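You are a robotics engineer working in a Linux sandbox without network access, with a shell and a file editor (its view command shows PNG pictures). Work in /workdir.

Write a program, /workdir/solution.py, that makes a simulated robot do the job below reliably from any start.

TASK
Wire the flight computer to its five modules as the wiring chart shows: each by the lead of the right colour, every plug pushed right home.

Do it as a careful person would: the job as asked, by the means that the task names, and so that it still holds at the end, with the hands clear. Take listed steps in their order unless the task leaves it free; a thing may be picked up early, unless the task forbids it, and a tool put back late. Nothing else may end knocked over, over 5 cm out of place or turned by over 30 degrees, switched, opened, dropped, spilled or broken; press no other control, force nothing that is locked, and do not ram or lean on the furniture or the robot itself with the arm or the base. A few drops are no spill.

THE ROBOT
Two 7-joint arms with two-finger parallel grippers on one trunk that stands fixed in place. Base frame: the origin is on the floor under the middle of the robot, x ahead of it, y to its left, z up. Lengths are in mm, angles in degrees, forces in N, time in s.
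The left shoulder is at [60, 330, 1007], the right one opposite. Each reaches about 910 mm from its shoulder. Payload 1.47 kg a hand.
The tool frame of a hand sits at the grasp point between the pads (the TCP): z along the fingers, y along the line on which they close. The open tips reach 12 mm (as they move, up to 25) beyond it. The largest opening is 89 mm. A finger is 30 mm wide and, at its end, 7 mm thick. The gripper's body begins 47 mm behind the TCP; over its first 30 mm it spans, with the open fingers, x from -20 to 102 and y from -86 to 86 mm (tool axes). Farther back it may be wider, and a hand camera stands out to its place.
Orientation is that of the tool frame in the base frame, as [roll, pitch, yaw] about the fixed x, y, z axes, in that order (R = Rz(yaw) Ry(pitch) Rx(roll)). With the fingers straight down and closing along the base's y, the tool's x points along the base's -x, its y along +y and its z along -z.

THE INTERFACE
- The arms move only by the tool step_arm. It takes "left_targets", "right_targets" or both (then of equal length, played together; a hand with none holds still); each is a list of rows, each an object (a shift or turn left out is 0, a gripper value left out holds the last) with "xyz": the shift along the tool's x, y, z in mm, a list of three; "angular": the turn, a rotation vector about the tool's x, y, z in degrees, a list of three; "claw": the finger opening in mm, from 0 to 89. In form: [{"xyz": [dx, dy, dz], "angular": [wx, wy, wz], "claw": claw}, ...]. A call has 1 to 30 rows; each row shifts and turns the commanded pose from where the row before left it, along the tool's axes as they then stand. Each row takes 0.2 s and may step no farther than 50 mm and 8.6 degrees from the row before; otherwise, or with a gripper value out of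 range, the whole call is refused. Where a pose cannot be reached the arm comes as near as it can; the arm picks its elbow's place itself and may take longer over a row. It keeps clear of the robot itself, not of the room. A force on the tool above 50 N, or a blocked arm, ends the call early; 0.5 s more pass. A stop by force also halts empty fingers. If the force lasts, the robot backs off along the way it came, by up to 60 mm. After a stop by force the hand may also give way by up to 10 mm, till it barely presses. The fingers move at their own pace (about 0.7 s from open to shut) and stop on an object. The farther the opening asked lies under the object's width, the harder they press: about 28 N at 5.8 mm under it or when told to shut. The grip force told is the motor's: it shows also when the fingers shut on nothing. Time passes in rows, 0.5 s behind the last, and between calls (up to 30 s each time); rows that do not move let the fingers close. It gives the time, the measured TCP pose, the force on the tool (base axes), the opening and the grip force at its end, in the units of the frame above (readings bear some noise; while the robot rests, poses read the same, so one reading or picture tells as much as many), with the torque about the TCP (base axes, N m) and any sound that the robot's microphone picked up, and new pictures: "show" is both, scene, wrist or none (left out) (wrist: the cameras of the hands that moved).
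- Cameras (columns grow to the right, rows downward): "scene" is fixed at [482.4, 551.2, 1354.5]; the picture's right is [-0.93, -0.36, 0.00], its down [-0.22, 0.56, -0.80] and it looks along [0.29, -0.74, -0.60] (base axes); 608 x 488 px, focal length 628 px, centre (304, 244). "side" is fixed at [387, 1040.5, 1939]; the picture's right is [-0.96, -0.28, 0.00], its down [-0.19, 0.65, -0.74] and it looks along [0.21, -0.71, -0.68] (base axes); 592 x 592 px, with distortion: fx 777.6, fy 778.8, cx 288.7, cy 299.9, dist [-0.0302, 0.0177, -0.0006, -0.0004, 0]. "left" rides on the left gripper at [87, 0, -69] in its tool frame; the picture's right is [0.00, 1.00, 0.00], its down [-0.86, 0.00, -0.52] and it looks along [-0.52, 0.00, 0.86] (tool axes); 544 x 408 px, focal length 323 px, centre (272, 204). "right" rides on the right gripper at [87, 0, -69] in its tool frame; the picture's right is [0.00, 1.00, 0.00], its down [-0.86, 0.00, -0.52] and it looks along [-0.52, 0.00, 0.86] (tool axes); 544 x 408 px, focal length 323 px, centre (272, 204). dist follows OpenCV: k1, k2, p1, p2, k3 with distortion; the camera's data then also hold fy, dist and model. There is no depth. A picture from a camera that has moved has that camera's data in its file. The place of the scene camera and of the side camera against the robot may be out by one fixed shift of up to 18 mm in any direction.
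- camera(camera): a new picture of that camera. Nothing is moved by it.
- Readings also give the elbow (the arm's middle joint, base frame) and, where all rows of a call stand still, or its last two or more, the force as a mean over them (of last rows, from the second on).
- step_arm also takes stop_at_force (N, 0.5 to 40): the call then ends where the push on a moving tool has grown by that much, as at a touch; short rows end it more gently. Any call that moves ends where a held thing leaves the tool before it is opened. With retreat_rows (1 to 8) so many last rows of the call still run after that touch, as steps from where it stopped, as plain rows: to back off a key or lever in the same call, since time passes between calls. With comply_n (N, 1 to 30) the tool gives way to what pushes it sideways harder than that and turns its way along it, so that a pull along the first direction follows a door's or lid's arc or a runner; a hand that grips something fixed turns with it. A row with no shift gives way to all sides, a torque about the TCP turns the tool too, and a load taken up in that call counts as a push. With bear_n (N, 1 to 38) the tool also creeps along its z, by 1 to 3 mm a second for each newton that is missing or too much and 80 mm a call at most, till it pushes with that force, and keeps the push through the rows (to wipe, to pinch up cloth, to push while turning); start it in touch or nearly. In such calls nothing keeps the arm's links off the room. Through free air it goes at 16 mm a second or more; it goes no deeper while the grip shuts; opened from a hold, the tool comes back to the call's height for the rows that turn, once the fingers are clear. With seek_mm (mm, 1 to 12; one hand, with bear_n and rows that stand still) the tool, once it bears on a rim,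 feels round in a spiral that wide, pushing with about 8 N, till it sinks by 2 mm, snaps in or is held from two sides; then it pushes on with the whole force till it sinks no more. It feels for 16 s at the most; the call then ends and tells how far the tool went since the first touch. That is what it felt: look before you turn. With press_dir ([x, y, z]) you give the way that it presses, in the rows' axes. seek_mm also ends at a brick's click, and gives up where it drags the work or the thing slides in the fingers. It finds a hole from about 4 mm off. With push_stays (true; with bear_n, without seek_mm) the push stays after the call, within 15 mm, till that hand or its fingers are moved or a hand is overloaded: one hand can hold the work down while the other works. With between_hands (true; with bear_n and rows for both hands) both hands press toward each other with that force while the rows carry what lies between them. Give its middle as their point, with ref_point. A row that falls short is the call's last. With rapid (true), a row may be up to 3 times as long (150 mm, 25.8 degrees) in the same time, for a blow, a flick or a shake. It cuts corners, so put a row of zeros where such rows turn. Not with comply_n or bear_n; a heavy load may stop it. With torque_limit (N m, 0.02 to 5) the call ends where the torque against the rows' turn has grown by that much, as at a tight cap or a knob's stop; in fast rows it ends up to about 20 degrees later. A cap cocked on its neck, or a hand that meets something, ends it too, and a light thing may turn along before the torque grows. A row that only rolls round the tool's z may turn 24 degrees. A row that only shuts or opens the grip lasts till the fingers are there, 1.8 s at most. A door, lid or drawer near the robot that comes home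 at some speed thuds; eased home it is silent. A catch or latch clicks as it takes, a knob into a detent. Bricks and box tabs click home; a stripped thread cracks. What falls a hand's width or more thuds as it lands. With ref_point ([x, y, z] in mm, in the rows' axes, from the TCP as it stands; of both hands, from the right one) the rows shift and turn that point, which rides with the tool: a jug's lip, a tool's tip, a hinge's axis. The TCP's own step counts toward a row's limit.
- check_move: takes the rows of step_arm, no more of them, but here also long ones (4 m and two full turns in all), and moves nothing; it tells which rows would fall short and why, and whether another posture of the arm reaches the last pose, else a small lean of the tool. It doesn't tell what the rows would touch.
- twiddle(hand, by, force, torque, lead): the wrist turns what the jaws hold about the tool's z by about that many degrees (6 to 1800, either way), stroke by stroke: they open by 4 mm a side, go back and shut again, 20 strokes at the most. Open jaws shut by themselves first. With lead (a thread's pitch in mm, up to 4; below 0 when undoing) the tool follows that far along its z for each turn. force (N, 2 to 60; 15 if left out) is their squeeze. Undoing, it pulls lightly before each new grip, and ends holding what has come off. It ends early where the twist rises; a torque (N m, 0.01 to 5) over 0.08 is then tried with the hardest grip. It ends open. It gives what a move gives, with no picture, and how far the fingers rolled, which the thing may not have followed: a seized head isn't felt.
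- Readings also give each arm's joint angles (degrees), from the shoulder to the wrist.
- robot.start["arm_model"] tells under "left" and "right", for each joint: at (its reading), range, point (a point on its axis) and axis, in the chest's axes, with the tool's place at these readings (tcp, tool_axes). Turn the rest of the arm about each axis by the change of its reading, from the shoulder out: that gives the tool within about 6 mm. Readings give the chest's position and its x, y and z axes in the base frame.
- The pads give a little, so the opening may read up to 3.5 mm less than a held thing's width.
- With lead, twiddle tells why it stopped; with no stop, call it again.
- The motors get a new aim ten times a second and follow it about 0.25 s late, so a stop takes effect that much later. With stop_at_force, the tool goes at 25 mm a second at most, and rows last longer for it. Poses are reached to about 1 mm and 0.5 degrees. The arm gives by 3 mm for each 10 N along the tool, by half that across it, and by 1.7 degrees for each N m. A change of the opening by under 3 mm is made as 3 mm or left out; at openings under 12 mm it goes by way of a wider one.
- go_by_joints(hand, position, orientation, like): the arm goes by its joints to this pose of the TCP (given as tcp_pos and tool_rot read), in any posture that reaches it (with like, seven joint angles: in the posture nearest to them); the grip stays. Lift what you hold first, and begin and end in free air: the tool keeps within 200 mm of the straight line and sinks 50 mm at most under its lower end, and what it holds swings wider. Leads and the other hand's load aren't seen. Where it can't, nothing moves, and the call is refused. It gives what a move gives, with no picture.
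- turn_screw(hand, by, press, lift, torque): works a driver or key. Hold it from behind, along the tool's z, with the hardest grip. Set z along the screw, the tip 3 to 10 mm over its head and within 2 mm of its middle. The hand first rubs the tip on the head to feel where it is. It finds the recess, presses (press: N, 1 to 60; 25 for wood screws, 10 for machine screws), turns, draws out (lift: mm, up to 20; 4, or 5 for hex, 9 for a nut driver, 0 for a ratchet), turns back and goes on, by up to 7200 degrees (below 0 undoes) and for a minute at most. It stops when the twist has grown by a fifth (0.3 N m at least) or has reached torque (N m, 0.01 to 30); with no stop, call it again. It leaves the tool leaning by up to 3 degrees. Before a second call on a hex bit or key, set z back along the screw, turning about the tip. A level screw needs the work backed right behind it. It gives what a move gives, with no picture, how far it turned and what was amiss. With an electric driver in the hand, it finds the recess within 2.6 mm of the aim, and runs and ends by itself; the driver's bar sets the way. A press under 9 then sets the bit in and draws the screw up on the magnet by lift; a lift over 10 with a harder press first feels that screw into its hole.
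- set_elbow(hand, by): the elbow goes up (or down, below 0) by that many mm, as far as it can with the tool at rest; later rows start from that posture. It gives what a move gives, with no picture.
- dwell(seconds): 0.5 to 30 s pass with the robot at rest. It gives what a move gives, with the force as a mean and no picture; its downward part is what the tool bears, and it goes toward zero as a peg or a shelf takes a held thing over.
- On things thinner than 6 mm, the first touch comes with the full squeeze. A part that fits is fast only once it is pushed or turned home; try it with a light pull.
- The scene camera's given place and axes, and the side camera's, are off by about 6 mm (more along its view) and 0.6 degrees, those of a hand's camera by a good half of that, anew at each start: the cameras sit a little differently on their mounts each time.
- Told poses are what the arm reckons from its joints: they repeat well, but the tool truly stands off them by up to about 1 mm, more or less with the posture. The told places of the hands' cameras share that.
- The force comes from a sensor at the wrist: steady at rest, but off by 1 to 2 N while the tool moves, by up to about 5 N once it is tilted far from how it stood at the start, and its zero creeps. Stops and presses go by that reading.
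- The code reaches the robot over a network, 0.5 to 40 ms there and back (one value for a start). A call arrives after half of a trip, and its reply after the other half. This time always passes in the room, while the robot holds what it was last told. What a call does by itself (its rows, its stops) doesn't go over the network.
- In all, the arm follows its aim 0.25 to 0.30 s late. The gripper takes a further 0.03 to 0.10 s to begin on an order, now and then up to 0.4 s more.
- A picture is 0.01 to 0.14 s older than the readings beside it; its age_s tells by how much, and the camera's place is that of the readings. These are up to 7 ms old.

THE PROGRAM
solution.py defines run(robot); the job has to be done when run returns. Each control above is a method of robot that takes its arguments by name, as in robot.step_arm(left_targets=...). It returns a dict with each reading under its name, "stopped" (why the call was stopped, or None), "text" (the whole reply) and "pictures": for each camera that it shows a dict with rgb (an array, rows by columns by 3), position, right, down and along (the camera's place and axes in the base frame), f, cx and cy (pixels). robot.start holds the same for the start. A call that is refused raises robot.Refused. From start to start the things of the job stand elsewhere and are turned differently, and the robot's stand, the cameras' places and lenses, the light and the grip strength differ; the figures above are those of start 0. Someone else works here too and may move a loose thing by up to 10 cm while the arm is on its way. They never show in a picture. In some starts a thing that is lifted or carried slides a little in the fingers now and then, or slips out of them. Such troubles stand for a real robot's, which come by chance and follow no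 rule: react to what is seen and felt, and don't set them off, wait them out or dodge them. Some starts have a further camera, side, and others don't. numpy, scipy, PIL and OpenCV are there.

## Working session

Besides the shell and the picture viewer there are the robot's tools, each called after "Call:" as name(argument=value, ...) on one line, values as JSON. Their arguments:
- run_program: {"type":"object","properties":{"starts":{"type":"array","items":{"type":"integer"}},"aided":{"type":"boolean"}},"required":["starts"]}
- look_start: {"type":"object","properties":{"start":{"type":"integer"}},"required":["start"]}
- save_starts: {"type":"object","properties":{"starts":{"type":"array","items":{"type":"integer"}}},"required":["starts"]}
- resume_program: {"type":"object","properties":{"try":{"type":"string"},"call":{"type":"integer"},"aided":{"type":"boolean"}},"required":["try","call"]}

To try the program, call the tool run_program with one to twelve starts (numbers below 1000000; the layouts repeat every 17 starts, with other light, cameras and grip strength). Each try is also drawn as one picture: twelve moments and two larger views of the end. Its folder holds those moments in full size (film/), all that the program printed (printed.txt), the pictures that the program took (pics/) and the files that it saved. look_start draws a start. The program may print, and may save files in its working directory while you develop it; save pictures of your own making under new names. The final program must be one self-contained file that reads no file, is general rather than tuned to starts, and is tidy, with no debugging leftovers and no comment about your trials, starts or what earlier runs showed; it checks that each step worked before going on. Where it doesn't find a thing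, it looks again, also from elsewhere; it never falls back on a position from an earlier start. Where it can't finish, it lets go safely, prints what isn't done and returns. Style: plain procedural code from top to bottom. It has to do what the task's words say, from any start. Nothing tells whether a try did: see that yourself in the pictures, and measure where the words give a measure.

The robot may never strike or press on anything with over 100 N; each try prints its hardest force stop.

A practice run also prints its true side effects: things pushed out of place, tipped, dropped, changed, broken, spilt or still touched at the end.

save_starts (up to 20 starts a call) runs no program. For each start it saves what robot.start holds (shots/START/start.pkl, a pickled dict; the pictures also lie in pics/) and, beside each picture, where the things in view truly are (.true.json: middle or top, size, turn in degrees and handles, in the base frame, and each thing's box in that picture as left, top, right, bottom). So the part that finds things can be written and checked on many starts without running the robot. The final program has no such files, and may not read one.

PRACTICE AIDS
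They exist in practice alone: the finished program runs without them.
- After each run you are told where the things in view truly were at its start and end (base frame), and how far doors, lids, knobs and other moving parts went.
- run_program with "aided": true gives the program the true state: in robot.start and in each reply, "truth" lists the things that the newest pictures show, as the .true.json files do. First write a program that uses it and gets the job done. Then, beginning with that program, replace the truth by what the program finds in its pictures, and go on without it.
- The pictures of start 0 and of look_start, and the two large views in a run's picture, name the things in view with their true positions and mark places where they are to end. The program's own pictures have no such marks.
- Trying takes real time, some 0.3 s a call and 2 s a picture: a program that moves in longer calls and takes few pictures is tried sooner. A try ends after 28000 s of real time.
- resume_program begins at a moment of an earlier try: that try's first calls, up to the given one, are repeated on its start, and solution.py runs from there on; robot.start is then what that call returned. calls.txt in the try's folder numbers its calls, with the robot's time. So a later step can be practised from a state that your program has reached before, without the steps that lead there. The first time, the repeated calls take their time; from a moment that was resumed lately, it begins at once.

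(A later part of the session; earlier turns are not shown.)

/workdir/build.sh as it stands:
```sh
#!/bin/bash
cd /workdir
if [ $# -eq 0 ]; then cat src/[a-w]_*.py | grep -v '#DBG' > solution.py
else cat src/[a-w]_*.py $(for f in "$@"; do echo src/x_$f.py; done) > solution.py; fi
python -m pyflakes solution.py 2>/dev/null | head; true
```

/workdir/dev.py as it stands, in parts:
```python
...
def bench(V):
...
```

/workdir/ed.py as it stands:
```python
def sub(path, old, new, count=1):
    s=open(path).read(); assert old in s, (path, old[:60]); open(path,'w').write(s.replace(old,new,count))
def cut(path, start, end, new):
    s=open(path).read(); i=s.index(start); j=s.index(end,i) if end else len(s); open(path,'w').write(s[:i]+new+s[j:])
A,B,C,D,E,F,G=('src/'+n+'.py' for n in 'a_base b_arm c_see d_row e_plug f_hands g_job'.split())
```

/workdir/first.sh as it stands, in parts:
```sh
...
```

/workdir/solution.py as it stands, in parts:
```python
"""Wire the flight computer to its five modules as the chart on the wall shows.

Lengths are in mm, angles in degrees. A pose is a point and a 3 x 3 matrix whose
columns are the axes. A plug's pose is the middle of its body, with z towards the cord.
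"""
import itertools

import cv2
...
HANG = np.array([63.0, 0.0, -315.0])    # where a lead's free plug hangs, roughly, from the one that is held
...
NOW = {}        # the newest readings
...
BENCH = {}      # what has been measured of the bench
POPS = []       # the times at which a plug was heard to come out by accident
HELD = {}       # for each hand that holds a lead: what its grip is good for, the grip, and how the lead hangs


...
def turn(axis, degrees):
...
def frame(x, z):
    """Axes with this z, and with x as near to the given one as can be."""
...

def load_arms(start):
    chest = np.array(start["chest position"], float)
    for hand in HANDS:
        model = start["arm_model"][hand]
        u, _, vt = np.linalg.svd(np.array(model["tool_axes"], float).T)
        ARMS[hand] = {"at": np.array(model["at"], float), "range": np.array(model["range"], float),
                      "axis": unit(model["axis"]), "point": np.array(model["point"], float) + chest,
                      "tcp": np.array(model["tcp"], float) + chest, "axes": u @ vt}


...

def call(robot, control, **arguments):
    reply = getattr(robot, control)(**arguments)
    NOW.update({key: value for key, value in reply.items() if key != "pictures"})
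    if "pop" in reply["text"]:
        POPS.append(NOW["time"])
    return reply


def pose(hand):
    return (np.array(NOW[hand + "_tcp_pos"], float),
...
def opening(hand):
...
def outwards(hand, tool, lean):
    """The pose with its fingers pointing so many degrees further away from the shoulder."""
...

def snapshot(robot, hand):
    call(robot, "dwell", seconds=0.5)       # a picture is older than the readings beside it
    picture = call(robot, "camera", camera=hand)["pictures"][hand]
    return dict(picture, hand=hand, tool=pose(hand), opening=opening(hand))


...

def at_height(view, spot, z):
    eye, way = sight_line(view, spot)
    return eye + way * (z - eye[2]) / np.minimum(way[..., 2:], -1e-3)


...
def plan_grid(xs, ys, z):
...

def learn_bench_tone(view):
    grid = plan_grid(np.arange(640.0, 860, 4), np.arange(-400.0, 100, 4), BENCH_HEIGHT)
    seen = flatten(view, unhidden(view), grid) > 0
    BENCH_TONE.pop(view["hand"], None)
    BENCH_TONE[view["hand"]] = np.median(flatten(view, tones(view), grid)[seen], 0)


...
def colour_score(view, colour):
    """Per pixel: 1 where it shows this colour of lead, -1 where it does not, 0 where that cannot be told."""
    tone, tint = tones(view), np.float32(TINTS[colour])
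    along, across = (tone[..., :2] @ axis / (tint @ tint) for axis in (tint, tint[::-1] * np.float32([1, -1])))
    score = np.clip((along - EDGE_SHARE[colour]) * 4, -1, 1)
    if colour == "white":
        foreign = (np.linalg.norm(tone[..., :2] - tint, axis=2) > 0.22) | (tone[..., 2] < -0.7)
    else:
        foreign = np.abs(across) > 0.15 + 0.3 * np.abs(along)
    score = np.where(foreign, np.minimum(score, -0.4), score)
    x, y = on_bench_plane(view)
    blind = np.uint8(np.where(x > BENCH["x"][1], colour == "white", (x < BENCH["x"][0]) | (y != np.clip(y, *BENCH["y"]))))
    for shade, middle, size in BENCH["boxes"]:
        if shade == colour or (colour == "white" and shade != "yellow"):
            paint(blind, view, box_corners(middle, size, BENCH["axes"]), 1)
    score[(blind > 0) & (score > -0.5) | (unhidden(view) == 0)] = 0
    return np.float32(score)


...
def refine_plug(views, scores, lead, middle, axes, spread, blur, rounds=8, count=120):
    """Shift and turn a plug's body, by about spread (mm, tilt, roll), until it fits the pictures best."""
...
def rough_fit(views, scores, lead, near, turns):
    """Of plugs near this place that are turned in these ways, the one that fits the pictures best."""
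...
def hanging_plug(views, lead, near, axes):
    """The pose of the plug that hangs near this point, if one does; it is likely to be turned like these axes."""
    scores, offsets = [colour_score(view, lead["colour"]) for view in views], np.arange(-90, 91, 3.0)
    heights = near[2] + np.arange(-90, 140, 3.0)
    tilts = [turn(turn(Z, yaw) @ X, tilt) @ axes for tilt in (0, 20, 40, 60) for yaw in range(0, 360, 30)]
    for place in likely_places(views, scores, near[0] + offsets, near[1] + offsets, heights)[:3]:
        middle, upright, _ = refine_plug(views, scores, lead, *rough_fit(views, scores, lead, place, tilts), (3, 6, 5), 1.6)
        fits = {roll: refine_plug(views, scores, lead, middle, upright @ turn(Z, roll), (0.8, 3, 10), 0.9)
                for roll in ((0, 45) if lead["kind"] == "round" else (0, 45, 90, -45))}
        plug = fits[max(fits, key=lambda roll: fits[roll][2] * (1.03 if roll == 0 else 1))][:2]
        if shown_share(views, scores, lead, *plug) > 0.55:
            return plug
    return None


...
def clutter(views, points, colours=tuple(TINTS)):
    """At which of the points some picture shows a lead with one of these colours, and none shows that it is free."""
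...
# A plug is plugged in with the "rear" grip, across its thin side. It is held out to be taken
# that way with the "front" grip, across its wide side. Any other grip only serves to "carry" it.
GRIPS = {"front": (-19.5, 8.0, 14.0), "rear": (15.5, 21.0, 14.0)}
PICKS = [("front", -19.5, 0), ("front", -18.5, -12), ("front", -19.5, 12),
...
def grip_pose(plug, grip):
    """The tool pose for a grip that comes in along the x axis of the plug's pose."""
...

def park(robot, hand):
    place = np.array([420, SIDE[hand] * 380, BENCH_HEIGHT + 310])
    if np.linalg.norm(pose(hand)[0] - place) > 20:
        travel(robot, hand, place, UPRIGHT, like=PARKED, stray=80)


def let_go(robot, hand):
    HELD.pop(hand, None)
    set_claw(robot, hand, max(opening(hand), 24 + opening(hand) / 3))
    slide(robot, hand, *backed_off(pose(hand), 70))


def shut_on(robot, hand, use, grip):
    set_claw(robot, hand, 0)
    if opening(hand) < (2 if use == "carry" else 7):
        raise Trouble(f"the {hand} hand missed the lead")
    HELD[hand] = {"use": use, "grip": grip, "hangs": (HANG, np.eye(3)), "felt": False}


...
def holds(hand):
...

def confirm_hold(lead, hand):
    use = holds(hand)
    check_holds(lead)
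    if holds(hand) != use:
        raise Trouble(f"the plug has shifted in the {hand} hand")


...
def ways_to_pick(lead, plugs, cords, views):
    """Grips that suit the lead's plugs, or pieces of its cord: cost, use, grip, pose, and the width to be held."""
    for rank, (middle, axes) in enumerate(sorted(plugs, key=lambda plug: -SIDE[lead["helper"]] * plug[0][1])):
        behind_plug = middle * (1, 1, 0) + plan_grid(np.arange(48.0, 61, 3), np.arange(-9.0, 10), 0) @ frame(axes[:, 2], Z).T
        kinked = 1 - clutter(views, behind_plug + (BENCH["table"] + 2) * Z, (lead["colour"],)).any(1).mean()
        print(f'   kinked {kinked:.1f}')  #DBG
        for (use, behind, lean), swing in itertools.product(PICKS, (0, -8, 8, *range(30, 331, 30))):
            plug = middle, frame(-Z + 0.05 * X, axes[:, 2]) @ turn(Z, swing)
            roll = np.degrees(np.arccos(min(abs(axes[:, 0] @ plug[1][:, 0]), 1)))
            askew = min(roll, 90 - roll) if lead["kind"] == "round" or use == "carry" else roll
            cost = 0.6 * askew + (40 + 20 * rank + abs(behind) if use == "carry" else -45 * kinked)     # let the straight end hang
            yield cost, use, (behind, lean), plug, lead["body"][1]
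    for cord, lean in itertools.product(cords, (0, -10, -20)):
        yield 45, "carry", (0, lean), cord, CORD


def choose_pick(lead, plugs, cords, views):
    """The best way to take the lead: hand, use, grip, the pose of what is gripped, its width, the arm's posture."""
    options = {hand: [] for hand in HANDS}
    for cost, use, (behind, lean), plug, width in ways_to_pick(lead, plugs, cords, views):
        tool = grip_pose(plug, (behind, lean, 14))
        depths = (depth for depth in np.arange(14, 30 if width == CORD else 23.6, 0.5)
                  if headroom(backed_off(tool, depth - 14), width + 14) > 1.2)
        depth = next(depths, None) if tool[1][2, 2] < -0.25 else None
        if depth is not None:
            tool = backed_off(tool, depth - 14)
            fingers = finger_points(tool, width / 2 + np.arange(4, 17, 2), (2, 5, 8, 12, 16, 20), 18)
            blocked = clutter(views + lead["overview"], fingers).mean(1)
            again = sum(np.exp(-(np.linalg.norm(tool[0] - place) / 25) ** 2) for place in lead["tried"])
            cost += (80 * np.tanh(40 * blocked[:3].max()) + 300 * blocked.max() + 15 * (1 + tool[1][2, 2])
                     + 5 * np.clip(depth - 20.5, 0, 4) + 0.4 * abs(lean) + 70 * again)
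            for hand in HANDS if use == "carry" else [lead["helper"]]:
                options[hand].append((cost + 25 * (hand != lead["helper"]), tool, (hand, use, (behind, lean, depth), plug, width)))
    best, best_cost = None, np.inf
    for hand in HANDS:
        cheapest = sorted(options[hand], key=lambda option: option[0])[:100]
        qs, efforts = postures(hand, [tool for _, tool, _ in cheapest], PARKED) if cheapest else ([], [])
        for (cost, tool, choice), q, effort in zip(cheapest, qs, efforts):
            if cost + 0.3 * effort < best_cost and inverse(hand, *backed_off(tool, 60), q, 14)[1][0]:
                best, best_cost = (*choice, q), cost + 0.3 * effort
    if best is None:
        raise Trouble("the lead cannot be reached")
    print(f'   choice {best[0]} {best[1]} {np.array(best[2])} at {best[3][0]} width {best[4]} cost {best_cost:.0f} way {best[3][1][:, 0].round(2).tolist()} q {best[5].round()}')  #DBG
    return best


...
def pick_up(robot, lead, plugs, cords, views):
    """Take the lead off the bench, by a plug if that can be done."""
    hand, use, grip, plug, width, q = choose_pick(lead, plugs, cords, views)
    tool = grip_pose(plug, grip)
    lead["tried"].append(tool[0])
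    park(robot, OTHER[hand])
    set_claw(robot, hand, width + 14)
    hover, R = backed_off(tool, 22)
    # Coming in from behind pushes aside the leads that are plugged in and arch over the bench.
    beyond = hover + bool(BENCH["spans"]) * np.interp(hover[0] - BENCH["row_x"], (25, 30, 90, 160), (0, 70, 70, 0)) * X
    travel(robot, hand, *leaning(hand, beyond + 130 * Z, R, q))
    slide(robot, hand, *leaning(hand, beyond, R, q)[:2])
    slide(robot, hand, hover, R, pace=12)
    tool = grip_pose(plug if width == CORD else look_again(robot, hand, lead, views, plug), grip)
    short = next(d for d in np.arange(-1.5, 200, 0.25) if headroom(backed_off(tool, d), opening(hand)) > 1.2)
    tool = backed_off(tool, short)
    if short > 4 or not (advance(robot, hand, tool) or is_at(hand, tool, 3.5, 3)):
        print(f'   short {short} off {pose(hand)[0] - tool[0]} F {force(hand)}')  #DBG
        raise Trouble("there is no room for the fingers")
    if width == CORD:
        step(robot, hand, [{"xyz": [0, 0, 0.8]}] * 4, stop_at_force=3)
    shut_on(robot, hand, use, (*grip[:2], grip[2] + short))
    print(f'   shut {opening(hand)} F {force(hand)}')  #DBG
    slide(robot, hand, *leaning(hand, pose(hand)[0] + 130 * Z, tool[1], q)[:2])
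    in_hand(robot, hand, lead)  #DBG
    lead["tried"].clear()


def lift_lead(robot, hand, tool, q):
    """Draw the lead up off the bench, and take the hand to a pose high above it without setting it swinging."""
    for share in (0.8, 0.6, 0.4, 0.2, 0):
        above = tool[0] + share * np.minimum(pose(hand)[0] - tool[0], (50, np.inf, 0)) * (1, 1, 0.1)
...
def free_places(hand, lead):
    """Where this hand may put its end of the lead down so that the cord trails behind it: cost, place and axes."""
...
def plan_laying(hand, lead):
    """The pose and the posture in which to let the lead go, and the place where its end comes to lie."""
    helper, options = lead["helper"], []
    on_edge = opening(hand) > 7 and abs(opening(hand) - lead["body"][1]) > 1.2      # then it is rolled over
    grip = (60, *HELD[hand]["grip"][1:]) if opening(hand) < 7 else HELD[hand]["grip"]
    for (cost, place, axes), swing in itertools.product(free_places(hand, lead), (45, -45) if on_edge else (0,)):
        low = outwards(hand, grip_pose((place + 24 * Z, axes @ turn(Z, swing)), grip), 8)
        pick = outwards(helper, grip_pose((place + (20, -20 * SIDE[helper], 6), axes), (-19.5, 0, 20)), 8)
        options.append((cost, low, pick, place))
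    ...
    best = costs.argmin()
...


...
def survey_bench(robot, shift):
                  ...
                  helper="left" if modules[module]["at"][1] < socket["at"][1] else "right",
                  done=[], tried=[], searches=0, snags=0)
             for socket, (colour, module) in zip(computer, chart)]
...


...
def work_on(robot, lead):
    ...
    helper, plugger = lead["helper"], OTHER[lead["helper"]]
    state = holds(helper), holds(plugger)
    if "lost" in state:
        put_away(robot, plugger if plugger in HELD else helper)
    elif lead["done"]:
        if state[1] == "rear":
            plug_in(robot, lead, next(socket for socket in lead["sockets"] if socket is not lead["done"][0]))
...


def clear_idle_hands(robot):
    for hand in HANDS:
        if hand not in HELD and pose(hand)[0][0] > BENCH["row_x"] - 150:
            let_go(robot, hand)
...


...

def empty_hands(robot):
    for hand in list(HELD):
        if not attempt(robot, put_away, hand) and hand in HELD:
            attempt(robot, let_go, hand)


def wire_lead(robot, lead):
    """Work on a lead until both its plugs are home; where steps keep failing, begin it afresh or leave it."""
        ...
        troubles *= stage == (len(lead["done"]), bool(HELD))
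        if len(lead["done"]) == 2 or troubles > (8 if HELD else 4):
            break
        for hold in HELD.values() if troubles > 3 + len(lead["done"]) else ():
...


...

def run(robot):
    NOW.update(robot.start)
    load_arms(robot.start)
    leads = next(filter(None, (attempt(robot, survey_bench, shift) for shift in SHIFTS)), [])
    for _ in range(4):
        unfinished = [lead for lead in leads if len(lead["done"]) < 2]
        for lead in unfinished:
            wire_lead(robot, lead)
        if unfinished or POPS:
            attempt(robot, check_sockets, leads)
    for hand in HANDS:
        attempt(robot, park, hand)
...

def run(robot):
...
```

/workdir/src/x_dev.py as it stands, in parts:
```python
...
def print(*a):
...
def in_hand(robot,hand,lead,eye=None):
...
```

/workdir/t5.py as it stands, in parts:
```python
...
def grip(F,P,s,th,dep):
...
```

```bash
cd /workdir; grep -m2 "stopped" runs/033_start120/log.txt | cut -c1-250; grep -h "Trouble: a move" runs/033_start120/log.txt | sed -n 2,3p | cut -c1-250; ./steps.sh 033 108 | cut -c1-260 | tail -32; ./steps.sh 033 116 | cut -c1-260; python t47.py 033
```

```text
Trouble: a move was stopped: fault
Trouble: a move was stopped: fault
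Trouble: a move was stopped: fault
Trouble: a move was stopped: stopped (right hand): the arm was blocked (forearm on something outside); the commanded pose is now the measured one
452s c362 p71 w0 f- plug is no longer where it was
478s c383 p75 w0 f- plug is no longer where it was
502s c403 p79 w0 f- plug is no longer where it was
w0 f-, w0 --, w0 -c, 587s c463 p89 w0 -- lead cannot be reached
612s c483 p93 w0 -- !! askew left front 10.1
w0 c-, 671s c523 p99 w0 -- !! stopped 547 step_arm stopped in row 1 (le; there is no room for fingers
w0 --, w0 c-, 760s c590 p110 w0 -- lead cannot be reached
w0 --, w0 f-, w0 fr, w1 f-, w1 -r, y0 --, y0 f-, y0 fr, y1 f-, y1 -r, r0 --, r0 -f, r0 rf, r1 -f, r1 r-, g0 --, 1247s c971 p180 g0 f- !! FAULT left; !! 974 ['heard: thud, thud']; a move was stopped: fault; The green lead has slipped out of left hand.
1255s c976 p180 g0 -- !! stopped 1000 step_arm stopped in row 4 (r
g0 -c, g0 --, 1342s c1041 p191 g0 f- there is no place that both hands reach
1367s c1059 p194 g0 f- there is no place that both hands reach
1367s c1059 p194 g0 f- there is no place that both hands reach
1367s c1059 p194 g0 f- there is no place that both hands reach
g0 f-, 1383s c1066 p194 g0 -- !! askew left front 13.3
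g0 c-, 1433s c1102 p200 g0 -- there is no room for fingers
1473s c1133 p205 g0 -- !! askew left front 13.3
g0 c-, 1523s c1169 p211 g0 -- !! askew left front 13.3
g0 c-, 1571s c1203 p217 g0 -- !! askew left front 13.3
g0 c-, 1618s c1238 p223 g0 -- !! askew left front 13.6
g0 c-, 1666s c1272 p229 g0 -- !! askew left front 12.9
g0 c-, 1716s c1309 p235 g0 -- !! askew left front 13.3
g0 c-, 1764s c1344 p241 g0 -- !! askew left front 19.2
g0 c-, 1814s c1381 p247 g0 -- !! askew left front 13.3
g0 c-, 1858s c1414 p253 g0 -- !! askew left front 13.3
1921s c1459 p261 g0 -- plug is no longer where it was
1954s c1487 p266 g0 -- !! stopped 1511 step_arm stopped in row 4 (l
g0 c-, 2002s c1521 p271 g0 -- !! askew left front 13.3
2037s c1550 p277 g0 c- !! refused left [ 676.5 -134.8  899.5] [ 33.
2055s c1557 p277 g0 -- !! stopped 1581 step_arm stopped in row 4 (l
g0 c-, 2101s c1590 p282 g0 -- !! askew left front 13.3
g0 c-, 2155s c1625 p288 g0 -- !! askew left front 19.9
g0 c-, 
== start 116
b0 --, b0 -f, 149s c113 p25 b0 rf !! FAULT right; !! 115 ['heard: thud']; a move was stopped: fault; The blue lead has slipped out of right hand.
156s c117 p25 b0 r- right hand does not hold plug well
b0 -c, b0 --, 233s c176 p34 b0 -f left hand cannot reach [ 548. -245.  997.]
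274s c206 p39 b0 -f left hand cannot reach [ 548. -245.  997.]
289s c218 p41 b0 -f left hand cannot reach [ 548. -245.  997.]
305s c230 p43 b0 -f left hand cannot reach [ 548. -245.  997.]
b0 -f, b0 --, b0 -f, b0 rf, b1 -f, b1 r-, w0 --, w0 f-, w0 fr, w1 f-, w1 -r, y0 --, y0 f-, 698s c545 p102 y0 fr !! FAULT right; a move was stopped: fault
703s c549 p102 y0 fr !! push snap False went [-2.3  0.6 -5.8] F [; plug did not snap in
y0 fc, y0 f-, y0 fr, y1 f-, y1 -r, r0 --, r0 -f, 909s c710 p134 r0 rf !! push snap True went [  1.    0.2 -21.4] F
r1 -f, r1 r-, g0 --, g0 -c, g0 --, g0 -c, g0 --, g0 f-, g0 fr, 1171s c900 p166 g1 f- !! refused right [ 482.4 -241.4  996.4] [-15
g1 -r, 
033_start108  | arch {'b': (59, 52, 58), 'w': (76, -51, 72), 'y': (81, -54, 65), 'r': (75, 48, 59)}
033_start116  | arch {'b': (125, 18, 123), 'w': (93, -58, 66), 'y': (66, -58, 64), 'r': (77, -49, 77)}
033_start120 w@-68 p73 w1Nr t3 z784 | arch {'b': (156, -18, 78), 'w': (63, -59, 62), 'y': (75, 56, 62), 'r': (66, 36, 65)}
033_start123  | arch {'b': (97, 61, 79), 'w': (81, -60, 68), 'y': (65, 15, 64), 'r': (77, 49, 77)}
033_start126  | arch {'b': (60, 56, 60), 'w': (65, 59, 65), 'y': (172, -4, 127), 'r': (68, -53, 68)}
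033_start128 w@-315 p47 w0fr t3 z784; r@-84 p94 r1rN t3 z784 | arch {'b': (97, 60, 64), 'w': (105, -54, 68), 'y': (85, -52, 67), 'r': (64, -53, 64)}
033_start131 r@95 p123 r0rf t3 z783 | arch {'b': (95, 61, 62), 'w': (76, 60, 59), 'y': (76, 55, 71), 'r': (65, -9, 65)}
033_start135  | arch {'b': (97, 61, 79), 'w': (63, 20, 62), 'y': (64, 2, 63), 'r': (137, -23, 137)}
```

```bash
cd /workdir; ./first.sh 033 108 1342 9 | cut -c1-230; ./steps.sh 033 108 | cut -c1-200 | head -8
```

```text
== start 108
1342s call 1041 pic 191 green done 0 L front R None
 hangs [ 679.2 -214.3 919.2] off [20.5 6.1 0.5] tail [-0.41, 0.27, 0.87] twist 57 awk 0.03 err [ 2.6 0.4 -1.7] tilt 31 yaw -113.0 z [894.0, 947.0]
Trouble: there is no place that both hands reach
1367s call 1059 pic 194 green done 0 L front R None
Trouble: there is no place that both hands reach
1367s call 1059 pic 194 green done 0 L front R None
Trouble: there is no place that both hands reach
1367s call 1059 pic 194 green done 0 L front R None
Trouble: there is no place that both hands reach
1367s call 1059 pic 194 green done 0 L failed R None
 lay left from [ 635.6 -130.8 1230.2] [ 0.1 -0.6 0.8] to [748.6 139.5 785.9] [-0. -1. 0.] cost 31 finite 181
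1383s call 1066 pic 194 green done 0 L None R None
 seen [728.3 103.9 749. ] tail [-0.45, -0.89, -0.06] thin [-0.87, 0.42, 0.25] err [2.8 0.8 0.1] tilt 90 yaw -26.0 z [740.0, 758.0]
 choice left front [-19.5 0. 20. ] at [728.3 103.9 749. ] width 15.5 cost 11 way [0.19, -0.03, -0.98]
 relook [-0.2 0.6 -2.5] tail [-0.46, -0.89, -0.04] share 0.94 err [ 2.6 1.3 -2.4] tilt 90 yaw -26.0 z [740.0, 758.0]
 shut 13.3 F [-0.2 0. 2.5]
 in left pic 199 [-0.6 0.2 3. ] tilt 90 wanted 88
 !! askew left front 13.3
1418s call 1094 pic 200 green done 0 L carry R None
 lay left from [732.7 123.2 899.6] [-0.5 -0.9 -0. ] to [732.5 139.5 779.7] [-0. -1. 0.] cost 101 finite 60
1433s call 1102 pic 200 green done 0 L None R None
 seen [ 738.4 -112.2 751.9] tail [-0.09, 0.9, -0.42] thin [0.99, 0.1, -0.01] err [-0.5 0.9 3.3] tilt 93 yaw 100.0 z [739.0, 758.0]
 choice left front [-18.5 -12. 19.5] at [ 738.4 -112.2 751.9] width 15.5 cost 30 way [0.58, -0.29, -0.76]
 relook [-0.3 0.8 -1.7] tail [-0.08, 0.98, -0.2] share 0.70 err [-0.8 1.5 1.4] tilt 93 yaw 100.0 z [739.0, 758.0]
 short 4.5 off [-9.1 7.1 20.2] F [0.4 1.4 0.5]
Trouble: there is no room for the fingers
1473s call 1133 pic 205 green done 0 L None R None
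 seen [758.1 115. 750.3] tail [-0.25, -0.96, -0.09] thin [-0.97, 0.25, -0.06] err [ 2.3 -0. 2.4] tilt 90 yaw 137.0 z [740.0, 756.0]
 choice left front [-19.5 0. 19. ] at [758.1 115. 750.3] width 15.5 cost 11 way [0.2, 0.04, -0.98]
 relook [-0.4 0.4 -3.7] tail [-0.25, -0.97, -0.05] share 0.77 err [ 1.9 0.4 -1.3] tilt 90 yaw 137.0 z [740.0, 756.0]
 shut 13.3 F [0.1 0.2 2. ]
 in left pic 210 [-1.1 -0.1 0.7] tilt 92 wanted 87
 !! askew left front 13.3
== start 108
b0 --, b0 -f, b0 rf, b1 -f, b1 r-, w0 --, w0 f-, w0 fr, 313s c260 p57 w1 f- !! FAULT left; !! 261 ['heard: thud']; a move was stopped: fault; The white lead has slipped out of left hand.
325s c267 p57 w1 -- !! 277 ['heard: pop']
344s c278 p57 w0 -r left hand does not hold plug well
w0 c-, w0 --, 420s c336 p66 w0 f- plug is no longer where it was
452s c362 p71 w0 f- plug is no longer where it was
478s c383 p75 w0 f- plug is no longer where it was
502s c403 p79 w0 f- plug is no longer where it was
```

```bash
cd /workdir; cat runs/02[78]_start*/log.txt runs/033_start1{08,16,23,26,28,31,35}/log.txt | grep '!! stopped' | sed -E 's/[0-9.]+/N/g' | cut -c1-130 | sort | uniq -c | sort -rn | head; ./build.sh; awk 'length>120{print FILENAME": "FNR": "length}' solution.py; wc solution.py; python - <<'EOF'
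import ast,re
src=open('/workdir/solution.py').read(); t=ast.parse(src)
print([f.name for f in t.body if isinstance(f,ast.FunctionDef) and not ast.get_docstring(f)])
names=[f.name for f in t.body if isinstance(f,ast.FunctionDef)]+[x.id for f in t.body if isinstance(f,ast.Assign) for x in ast.walk(f.targets[0]) if isinstance(x,ast.Name)]
print([n for n in names if len(re.findall(r'\b'+n+r'\b',src))<2])
EOF
```

```text
      9    !! stopped N step_arm stopped in row N (left hand): the force on the tool changed by as much as was asked; the commanded pose n
      6    !! stopped N step_arm stopped in row N (right hand): the force on the tool changed by as much as was asked; the commanded pose 
      3    !! stopped N step_arm stopped in row N (right hand): the force on the tool changed by as much as was asked (hand on the other a
solution.py: 628: 122
solution.py: 739: 124
solution.py: 886: 125
solution.py: 892: 131
solution.py: 914: 131
 1493 10181 76788 solution.py
['unit', 'turn', 'angle_between', 'load_arms', 'call', 'pose', 'joints', 'opening', 'force', 'step', 'set_claw', 'slide', 'is_at', 'snapshot', 'at_height', 'sample', 'box_corners', 'plan_grid', 'learn_bench_tone', 'backed_off', 'park', 'let_go', 'shut_on', 'holds', 'confirm_hold', 'look_from', 'clear_idle_hands', 'empty_hands', 'run']
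['run']
```

```bash
cd /workdir; grep -B7 -A6 'hand on the other' runs/02[78]_start*/log.txt runs/033_start1{08,16,23,26,28,31,35}/log.txt | cut -c1-240 | sed 's/runs\///; s/log.txt//' | head -60
```

```text
028_start108/-   arrived True dF [-4.8 -0.2  2.1] grip 23.9
028_start108/-Trouble: the right hand missed the lead
028_start108/-289s call 226 pic 46 white done 1 L front R None
028_start108/-   both #6 cost 158 left [625.2 -60.6 927.1] [ 35.  47.  -2.  55.   4.  75. -42.] other [ 585.9 -127.   945.5] [ -2.  34.  13. 140. -27. -75.  73.]
028_start108/-   in left pic 46 off(way,side,tail) [27.1  0.2  0.9] tilt 84 wanted 75
028_start108/-   slid [ 22.1 -56.3  -6.2] area 567 err [-7.3 26.4 35.6] tilt 84 yaw -165.0 z [900.0, 915.0]
028_start108/-   both #0 cost 207 left [ 524.6 -114.9  946.5] [  25.   20.   10.  111.   84.   39. -118.] other [ 473.7 -165.1  966.2] [ 14.  21.   3. 165.  -8. -91.  74.]
028_start108/:   !! stopped 241 step_arm stopped in row 2 (right hand): the force on the tool changed by as much as was asked (hand on the other arm); 
028_start108/-   arrived False dF [-2.  -0.6  0.5] grip 45.9
028_start108/-   taken 34.6 16.8 dF [-2.  -0.6  0.5]
028_start108/-Trouble: the cord is in the way of the right hand
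028_start108/-314s call 246 pic 48 white done 1 L front R None
028_start108/-   both #0 cost 150 left [ 654.6 -114.9  946.5] [  23.   40.    5.   81.   71.   48. -105.] other [ 603.7 -165.1  966.2] [  5.  29.   5. 142. -16. -75.  76.]
028_start108/-   in left pic 48 off(way,side,tail) [ 9.1 -0.5 45.5] tilt 28 wanted 75
028_start108/-   slid [ 34.3 -19.  -12.2] area 472 err [-7.3 91.   8.9] tilt 28 yaw -176.0 z [929.0, 975.0]
028_start108/-   both #14 cost 213 left [ 550.6 -132.   939.8] [  21.   43.    5.   84.   78.   76. -125.] other [ 487.7 -144.   960.1] [ 46.  26.   0. 154.  46. -84.  75.]
028_start108/:   !! stopped 259 step_arm stopped in row 2 (right hand): the force on the tool changed by as much as was asked (hand on the other arm); 
028_start108/-   arrived False dF [-2.1  0.7  0.6] grip 80.2
028_start108/-   taken 34.6 16.8 dF [-2.1  0.7  0.6]
028_start108/-Trouble: the cord is in the way of the right hand
028_start108/-341s call 267 pic 50 white done 1 L front R None
028_start108/-   both #0 cost 156 left [ 647.2 -160.7  954.8] [  24.   51.    2.   69.   85.   64. -116.] other [ 589.5 -188.5  975.1] [ 16.  25.  -2. 147.  -1. -77.  77.]
028_start108/-   in left pic 50 off(way,side,tail) [ 4.7 -0.8 90.5] tilt 12 wanted 75
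028_start108/-   slid [ 20.5 -16.8   0. ] area 497 err [ 10.5 110.1  -5.5] tilt 12 yaw 174.0 z [944.0, 992.0]
028_start108/-   both #14 cost 201 left [ 530.4 -144.4  945.1] [  22.   48.    4.   75.   72.   85. -122.] other [ 466.3 -145.2  965.4] [  24.  -10.   24.  157. -114.   66. -131.]
028_start108/:   !! stopped 281 step_arm stopped in row 2 (right hand): the force on the tool changed by as much as was asked (hand on the other arm); 
028_start108/-   arrived False dF [0.  0.  0.1] grip 100.7
028_start108/-   taken 34.6 16.8 dF [0.  0.  0.1]
028_start108/-Trouble: the cord is in the way of the right hand
028_start108/-364s call 286 pic 52 white done 1 L front R None
028_start108/-   both #8 cost 145 left [ 701.6 -165.4  960.1] [ 25.  59.   1.  68. -59. -34.  44.] other [ 675.3 -223.8  980.4] [ -7.  21.  -1. 117. 107.  69. -63.]
028_start108/-   in left pic 52 off(way,side,tail) [  5.4  -0.  111.7] tilt 12 wanted 75
```

```bash
cd /workdir; python - <<'EOF'
from ed import *
# --- behaviour
sub(F,'''    for (cost, place, axes), swing in itertools.product(free_places(hand, lead), (45, -45) if on_edge else (0,)):
        low = outwards(hand, grip_pose((place + 24 * Z, axes @ turn(Z, swing)), grip), 8)
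''','''    for (cost, place, axes), swing in itertools.product(free_places(hand, lead), (55, -55) if on_edge else (0,)):
        low = outwards(hand, grip_pose((place + (24 + 5 * on_edge) * Z, axes @ turn(Z, swing)), grip), 8)
''')
sub(F,'''    in_hand(robot, hand, lead)  #DBG
    lead["tried"].clear()
''','''    in_hand(robot, hand, lead)  #DBG
    lead["tried"].clear()
    if use == "front" and abs(opening(hand) - lead["body"][0]) < min(1, lead["body"][1] - lead["body"][0]):
        lead["on_edge"] += 1
        if lead["on_edge"] > 1:     # the cord keeps turning it back, so laying it down once more would not help
            HELD[hand].update(use="edge", hangs=(HANG, turn(Z, 90)))
''')
sub(G,'''done=[], tried=[], searches=0, snags=0)''','''done=[], tried=[], searches=0, snags=0, on_edge=0)''')
sub(G,'''    state = holds(helper), holds(plugger)
    if "lost" in state:
''','''    state = holds(helper), holds(plugger)
    if state[0] == "edge":      # good enough to hang the lead from, but not to hand the plug on
        state = "lost" if lead["done"] else "front", state[1]
    if "lost" in state:
''')
sub(A,'''POPS = []       # the times at which a plug was heard to come out by accident
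''','''POPS = []       # the times at which a plug was heard to come out by accident
BLOCKS = []     # the times at which an arm was blocked
''')
sub(B,'''def call(robot, control, **arguments):
    reply = getattr(robot, control)(**arguments)
    NOW.update({key: value for key, value in reply.items() if key != "pictures"})
    if "pop" in reply["text"]:
        POPS.append(NOW["time"])
''','''def call(robot, control, **arguments):
    """Use one of the robot's controls, keep its readings, and note any accident."""
    reply = getattr(robot, control)(**arguments)
    NOW.update({key: value for key, value in reply.items() if key != "pictures"})
    if "pop" in reply["text"]:
        POPS.append(NOW["time"])
    if "blocked" in str(reply["stopped"]):
        BLOCKS.append(NOW["time"])
''')
sub(G,'''        if len(lead["done"]) == 2 or troubles > (8 if HELD else 4):
''','''        if len(lead["done"]) == 2 or troubles > (8 if HELD else 4) or len(BLOCKS) > 3:
''')
sub(G,'''        unfinished = [lead for lead in leads if len(lead["done"]) < 2]
        for lead in unfinished:
            wire_lead(robot, lead)
        if unfinished or POPS:
''','''        unfinished = [lead for lead in leads if len(lead["done"]) < 2]
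        for lead in unfinished:
            if len(BLOCKS) <= 3:
                wire_lead(robot, lead)
        if (unfinished or POPS) and len(BLOCKS) <= 3:
''')
# --- tidy
sub(A,'''"""Wire the flight computer to its five modules as the chart on the wall shows.

''','''"""Wire the flight computer to its five modules as the chart on the wall shows.

The hand cameras find the ten sockets and read the chart. Then, for each lead, a helping
hand picks one plug up and lifts it until the other hangs free. The other hand takes that
plug and pushes it into the module, is handed the first, and pushes it into the computer.

''')
sub(B,'def load_arms(start):\n','def load_arms(start):\n    """Keep both arms\' geometry in the base frame."""\n')
sub(C,'def snapshot(robot, hand):\n','def snapshot(robot, hand):\n    """A picture from this hand\'s camera, with the hand\'s pose and opening."""\n')
sub(C,'def at_height(view, spot, z):\n','def at_height(view, spot, z):\n    """Where the sight line through a picture position reaches this height."""\n')
sub(C,'def learn_bench_tone(view):\n','def learn_bench_tone(view):\n    """Keep the colour that the bench top has in this camera; all other colours are told against it."""\n')
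sub(F,'def park(robot, hand):\n','def park(robot, hand):\n    """Take the hand out of the other\'s way."""\n')
sub(F,'def let_go(robot, hand):\n','def let_go(robot, hand):\n    """Open the fingers and draw them back."""\n')
sub(F,'def shut_on(robot, hand, use, grip):\n','def shut_on(robot, hand, use, grip):\n    """Shut the fingers, and note what they hold."""\n')
sub(F,'def confirm_hold(lead, hand):\n','def confirm_hold(lead, hand):\n    """Go no further unless this hand still holds its plug as it did."""\n')
sub(G,'def clear_idle_hands(robot):\n','def clear_idle_hands(robot):\n    """Take the hands that hold nothing away from the bench."""\n')
sub(G,'def empty_hands(robot):\n','def empty_hands(robot):\n    """Lay down whatever is still held."""\n')
sub(G,'def run(robot):\n','def run(robot):\n    """Wire the leads, the shortest way first, and go over them again until the sockets are seen to be full."""\n')
sub(E,'''    blind = np.uint8(np.where(x > BENCH["x"][1], colour == "white", (x < BENCH["x"][0]) | (y != np.clip(y, *BENCH["y"]))))
''','''    off_bench = (x < BENCH["x"][0]) | (y != np.clip(y, *BENCH["y"]))
    blind = np.uint8(np.where(x > BENCH["x"][1], colour == "white", off_bench))
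''')
sub(E,'''        middle, upright, _ = refine_plug(views, scores, lead, *rough_fit(views, scores, lead, place, tilts), (3, 6, 5), 1.6)
''','''        rough = rough_fit(views, scores, lead, place, tilts)
        middle, upright, _ = refine_plug(views, scores, lead, *rough, (3, 6, 5), 1.6)
''')
sub(F,'''        behind_plug = middle * (1, 1, 0) + plan_grid(np.arange(48.0, 61, 3), np.arange(-9.0, 10), 0) @ frame(axes[:, 2], Z).T
        kinked = 1 - clutter(views, behind_plug + (BENCH["table"] + 2) * Z, (lead["colour"],)).any(1).mean()
''','''        straight_on = plan_grid(np.arange(48.0, 61, 3), np.arange(-9.0, 10), 0) @ frame(axes[:, 2], Z).T
        straight_on += (*middle[:2], BENCH["table"] + 2)
        kinked = 1 - clutter(views, straight_on, (lead["colour"],)).any(1).mean()       # the straight end is to hang
''')
sub(F,'''-45 * kinked)     # let the straight end hang''','''-45 * kinked)''')
sub(F,'''                options[hand].append((cost + 25 * (hand != lead["helper"]), tool, (hand, use, (behind, lean, depth), plug, width)))
''','''                choice = hand, use, (behind, lean, depth), plug, width
                options[hand].append((cost + 25 * (hand != lead["helper"]), tool, choice))
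''')
sub(F,'''# that way with the "front" grip, across its wide side. Any other grip only serves to "carry" it.
''','''# that way with the "front" grip, across its wide side; across its thin side that is the "edge" grip.
# Any other grip only serves to "carry" it. One that has "failed" is given up and the lead laid down
# for a new one; where the plug is "lost" in the fingers, the lead is just put away.
''')
EOF
./build.sh; awk 'length>120{print FILENAME": "FNR": "length}' solution.py; grep -n "DBG\|truth\|pickle\|open(" solution.py; python -c "import ast;ast.parse(open('/workdir/solution.py').read())"; grep -n '"stopped"\]' solution.py | head
```

```text
solution.py: 639: 122
solution.py: 750: 124
solution.py: 897: 125
solution.py: 903: 131
solution.py: 925: 131
194:    if "blocked" in str(reply["stopped"]):
234:    if call(robot, "step_arm", **options)["stopped"]:
314:        stopped, sag = NOW["stopped"], elbow[2] - NOW[hand + "_elbow"][2]
Traceback (most recent call last):
  File "<stdin>", line 69, in <module>
  File "/workdir/ed.py", line 2, in sub
    s=open(path).read(); assert old in s, (path, old[:60]); open(path,'w').write(s.replace(old,new,count))
                                ^^^^^^^^
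AssertionError: ('src/c_see.py', 'def learn_bench_tone(view):\n')
```

```bash
cd /workdir; python - <<'EOF'
from ed import *
sub(D,'def learn_bench_tone(view):\n','def learn_bench_tone(view):\n    """Keep the colour that the bench top has in this camera; all other colours are told against it."""\n')
sub(F,'def park(robot, hand):\n','def park(robot, hand):\n    """Take the hand out of the other\'s way."""\n')
sub(F,'def let_go(robot, hand):\n','def let_go(robot, hand):\n    """Open the fingers and draw them back."""\n')
sub(F,'def shut_on(robot, hand, use, grip):\n','def shut_on(robot, hand, use, grip):\n    """Shut the fingers, and note what they hold."""\n')
sub(F,'def confirm_hold(lead, hand):\n','def confirm_hold(lead, hand):\n    """Go no further unless this hand still holds its plug as it did."""\n')
sub(G,'def clear_idle_hands(robot):\n','def clear_idle_hands(robot):\n    """Take the hands that hold nothing away from the bench."""\n')
sub(G,'def empty_hands(robot):\n','def empty_hands(robot):\n    """Lay down whatever is still held."""\n')
sub(G,'def run(robot):\n','def run(robot):\n    """Wire the leads, the shortest way first, and go over them again until the sockets are seen to be full."""\n')
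sub(E,'''    blind = np.uint8(np.where(x > BENCH["x"][1], colour == "white", (x < BENCH["x"][0]) | (y != np.clip(y, *BENCH["y"]))))
''','''    off_bench = (x < BENCH["x"][0]) | (y != np.clip(y, *BENCH["y"]))
    blind = np.uint8(np.where(x > BENCH["x"][1], colour == "white", off_bench))
''')
sub(E,'''        middle, upright, _ = refine_plug(views, scores, lead, *rough_fit(views, scores, lead, place, tilts), (3, 6, 5), 1.6)
''','''        rough = rough_fit(views, scores, lead, place, tilts)
        middle, upright, _ = refine_plug(views, scores, lead, *rough, (3, 6, 5), 1.6)
''')
sub(F,'''        behind_plug = middle * (1, 1, 0) + plan_grid(np.arange(48.0, 61, 3), np.arange(-9.0, 10), 0) @ frame(axes[:, 2], Z).T
        kinked = 1 - clutter(views, behind_plug + (BENCH["table"] + 2) * Z, (lead["colour"],)).any(1).mean()
''','''        straight_on = plan_grid(np.arange(48.0, 61, 3), np.arange(-9.0, 10), 0) @ frame(axes[:, 2], Z).T
        straight_on += (*middle[:2], BENCH["table"] + 2)
        kinked = 1 - clutter(views, straight_on, (lead["colour"],)).any(1).mean()       # the straight end is to hang
''')
sub(F,'''-45 * kinked)     # let the straight end hang''','''-45 * kinked)''')
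sub(F,'''                options[hand].append((cost + 25 * (hand != lead["helper"]), tool, (hand, use, (behind, lean, depth), plug, width)))
''','''                choice = hand, use, (behind, lean, depth), plug, width
                options[hand].append((cost + 25 * (hand != lead["helper"]), tool, choice))
''')
sub(F,'''# that way with the "front" grip, across its wide side. Any other grip only serves to "carry" it.
''','''# that way with the "front" grip, across its wide side; across its thin side that is the "edge" grip.
# Any other grip only serves to "carry" it. One that has "failed" is given up and the lead laid down
# for a new one; where the plug is "lost" in the fingers, the lead is just put away.
''')
EOF
./build.sh; awk 'length>120{print FILENAME": "FNR": "length}' solution.py; grep -n "DBG\|truth\|pickle\|open(" solution.py; python -c "import ast;ast.parse(open('/workdir/solution.py').read())"; grep -n 'on_edge\|BLOCKS' solution.py | cut -c1-110
```

```text
42:BLOCKS = []     # the times at which an arm was blocked
195:        BLOCKS.append(NOW["time"])
983:        lead["on_edge"] += 1
984:        if lead["on_edge"] > 1:     # the cord keeps turning it back, so laying it down once more would no
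1018:    on_edge = opening(hand) > 7 and abs(opening(hand) - lead["body"][1]) > 1.2      # then it is rolled o
1020:    for (cost, place, axes), swing in itertools.product(free_places(hand, lead), (55, -55) if on_edge els
1021:        low = outwards(hand, grip_pose((place + (24 + 5 * on_edge) * Z, axes @ turn(Z, swing)), grip), 8)
1381:                  done=[], tried=[], searches=0, snags=0, on_edge=0)
1483:        if len(lead["done"]) == 2 or troubles > (8 if HELD else 4) or len(BLOCKS) > 3:
1515:            if len(BLOCKS) <= 3:
1517:        if (unfinished or POPS) and len(BLOCKS) <= 3:
```

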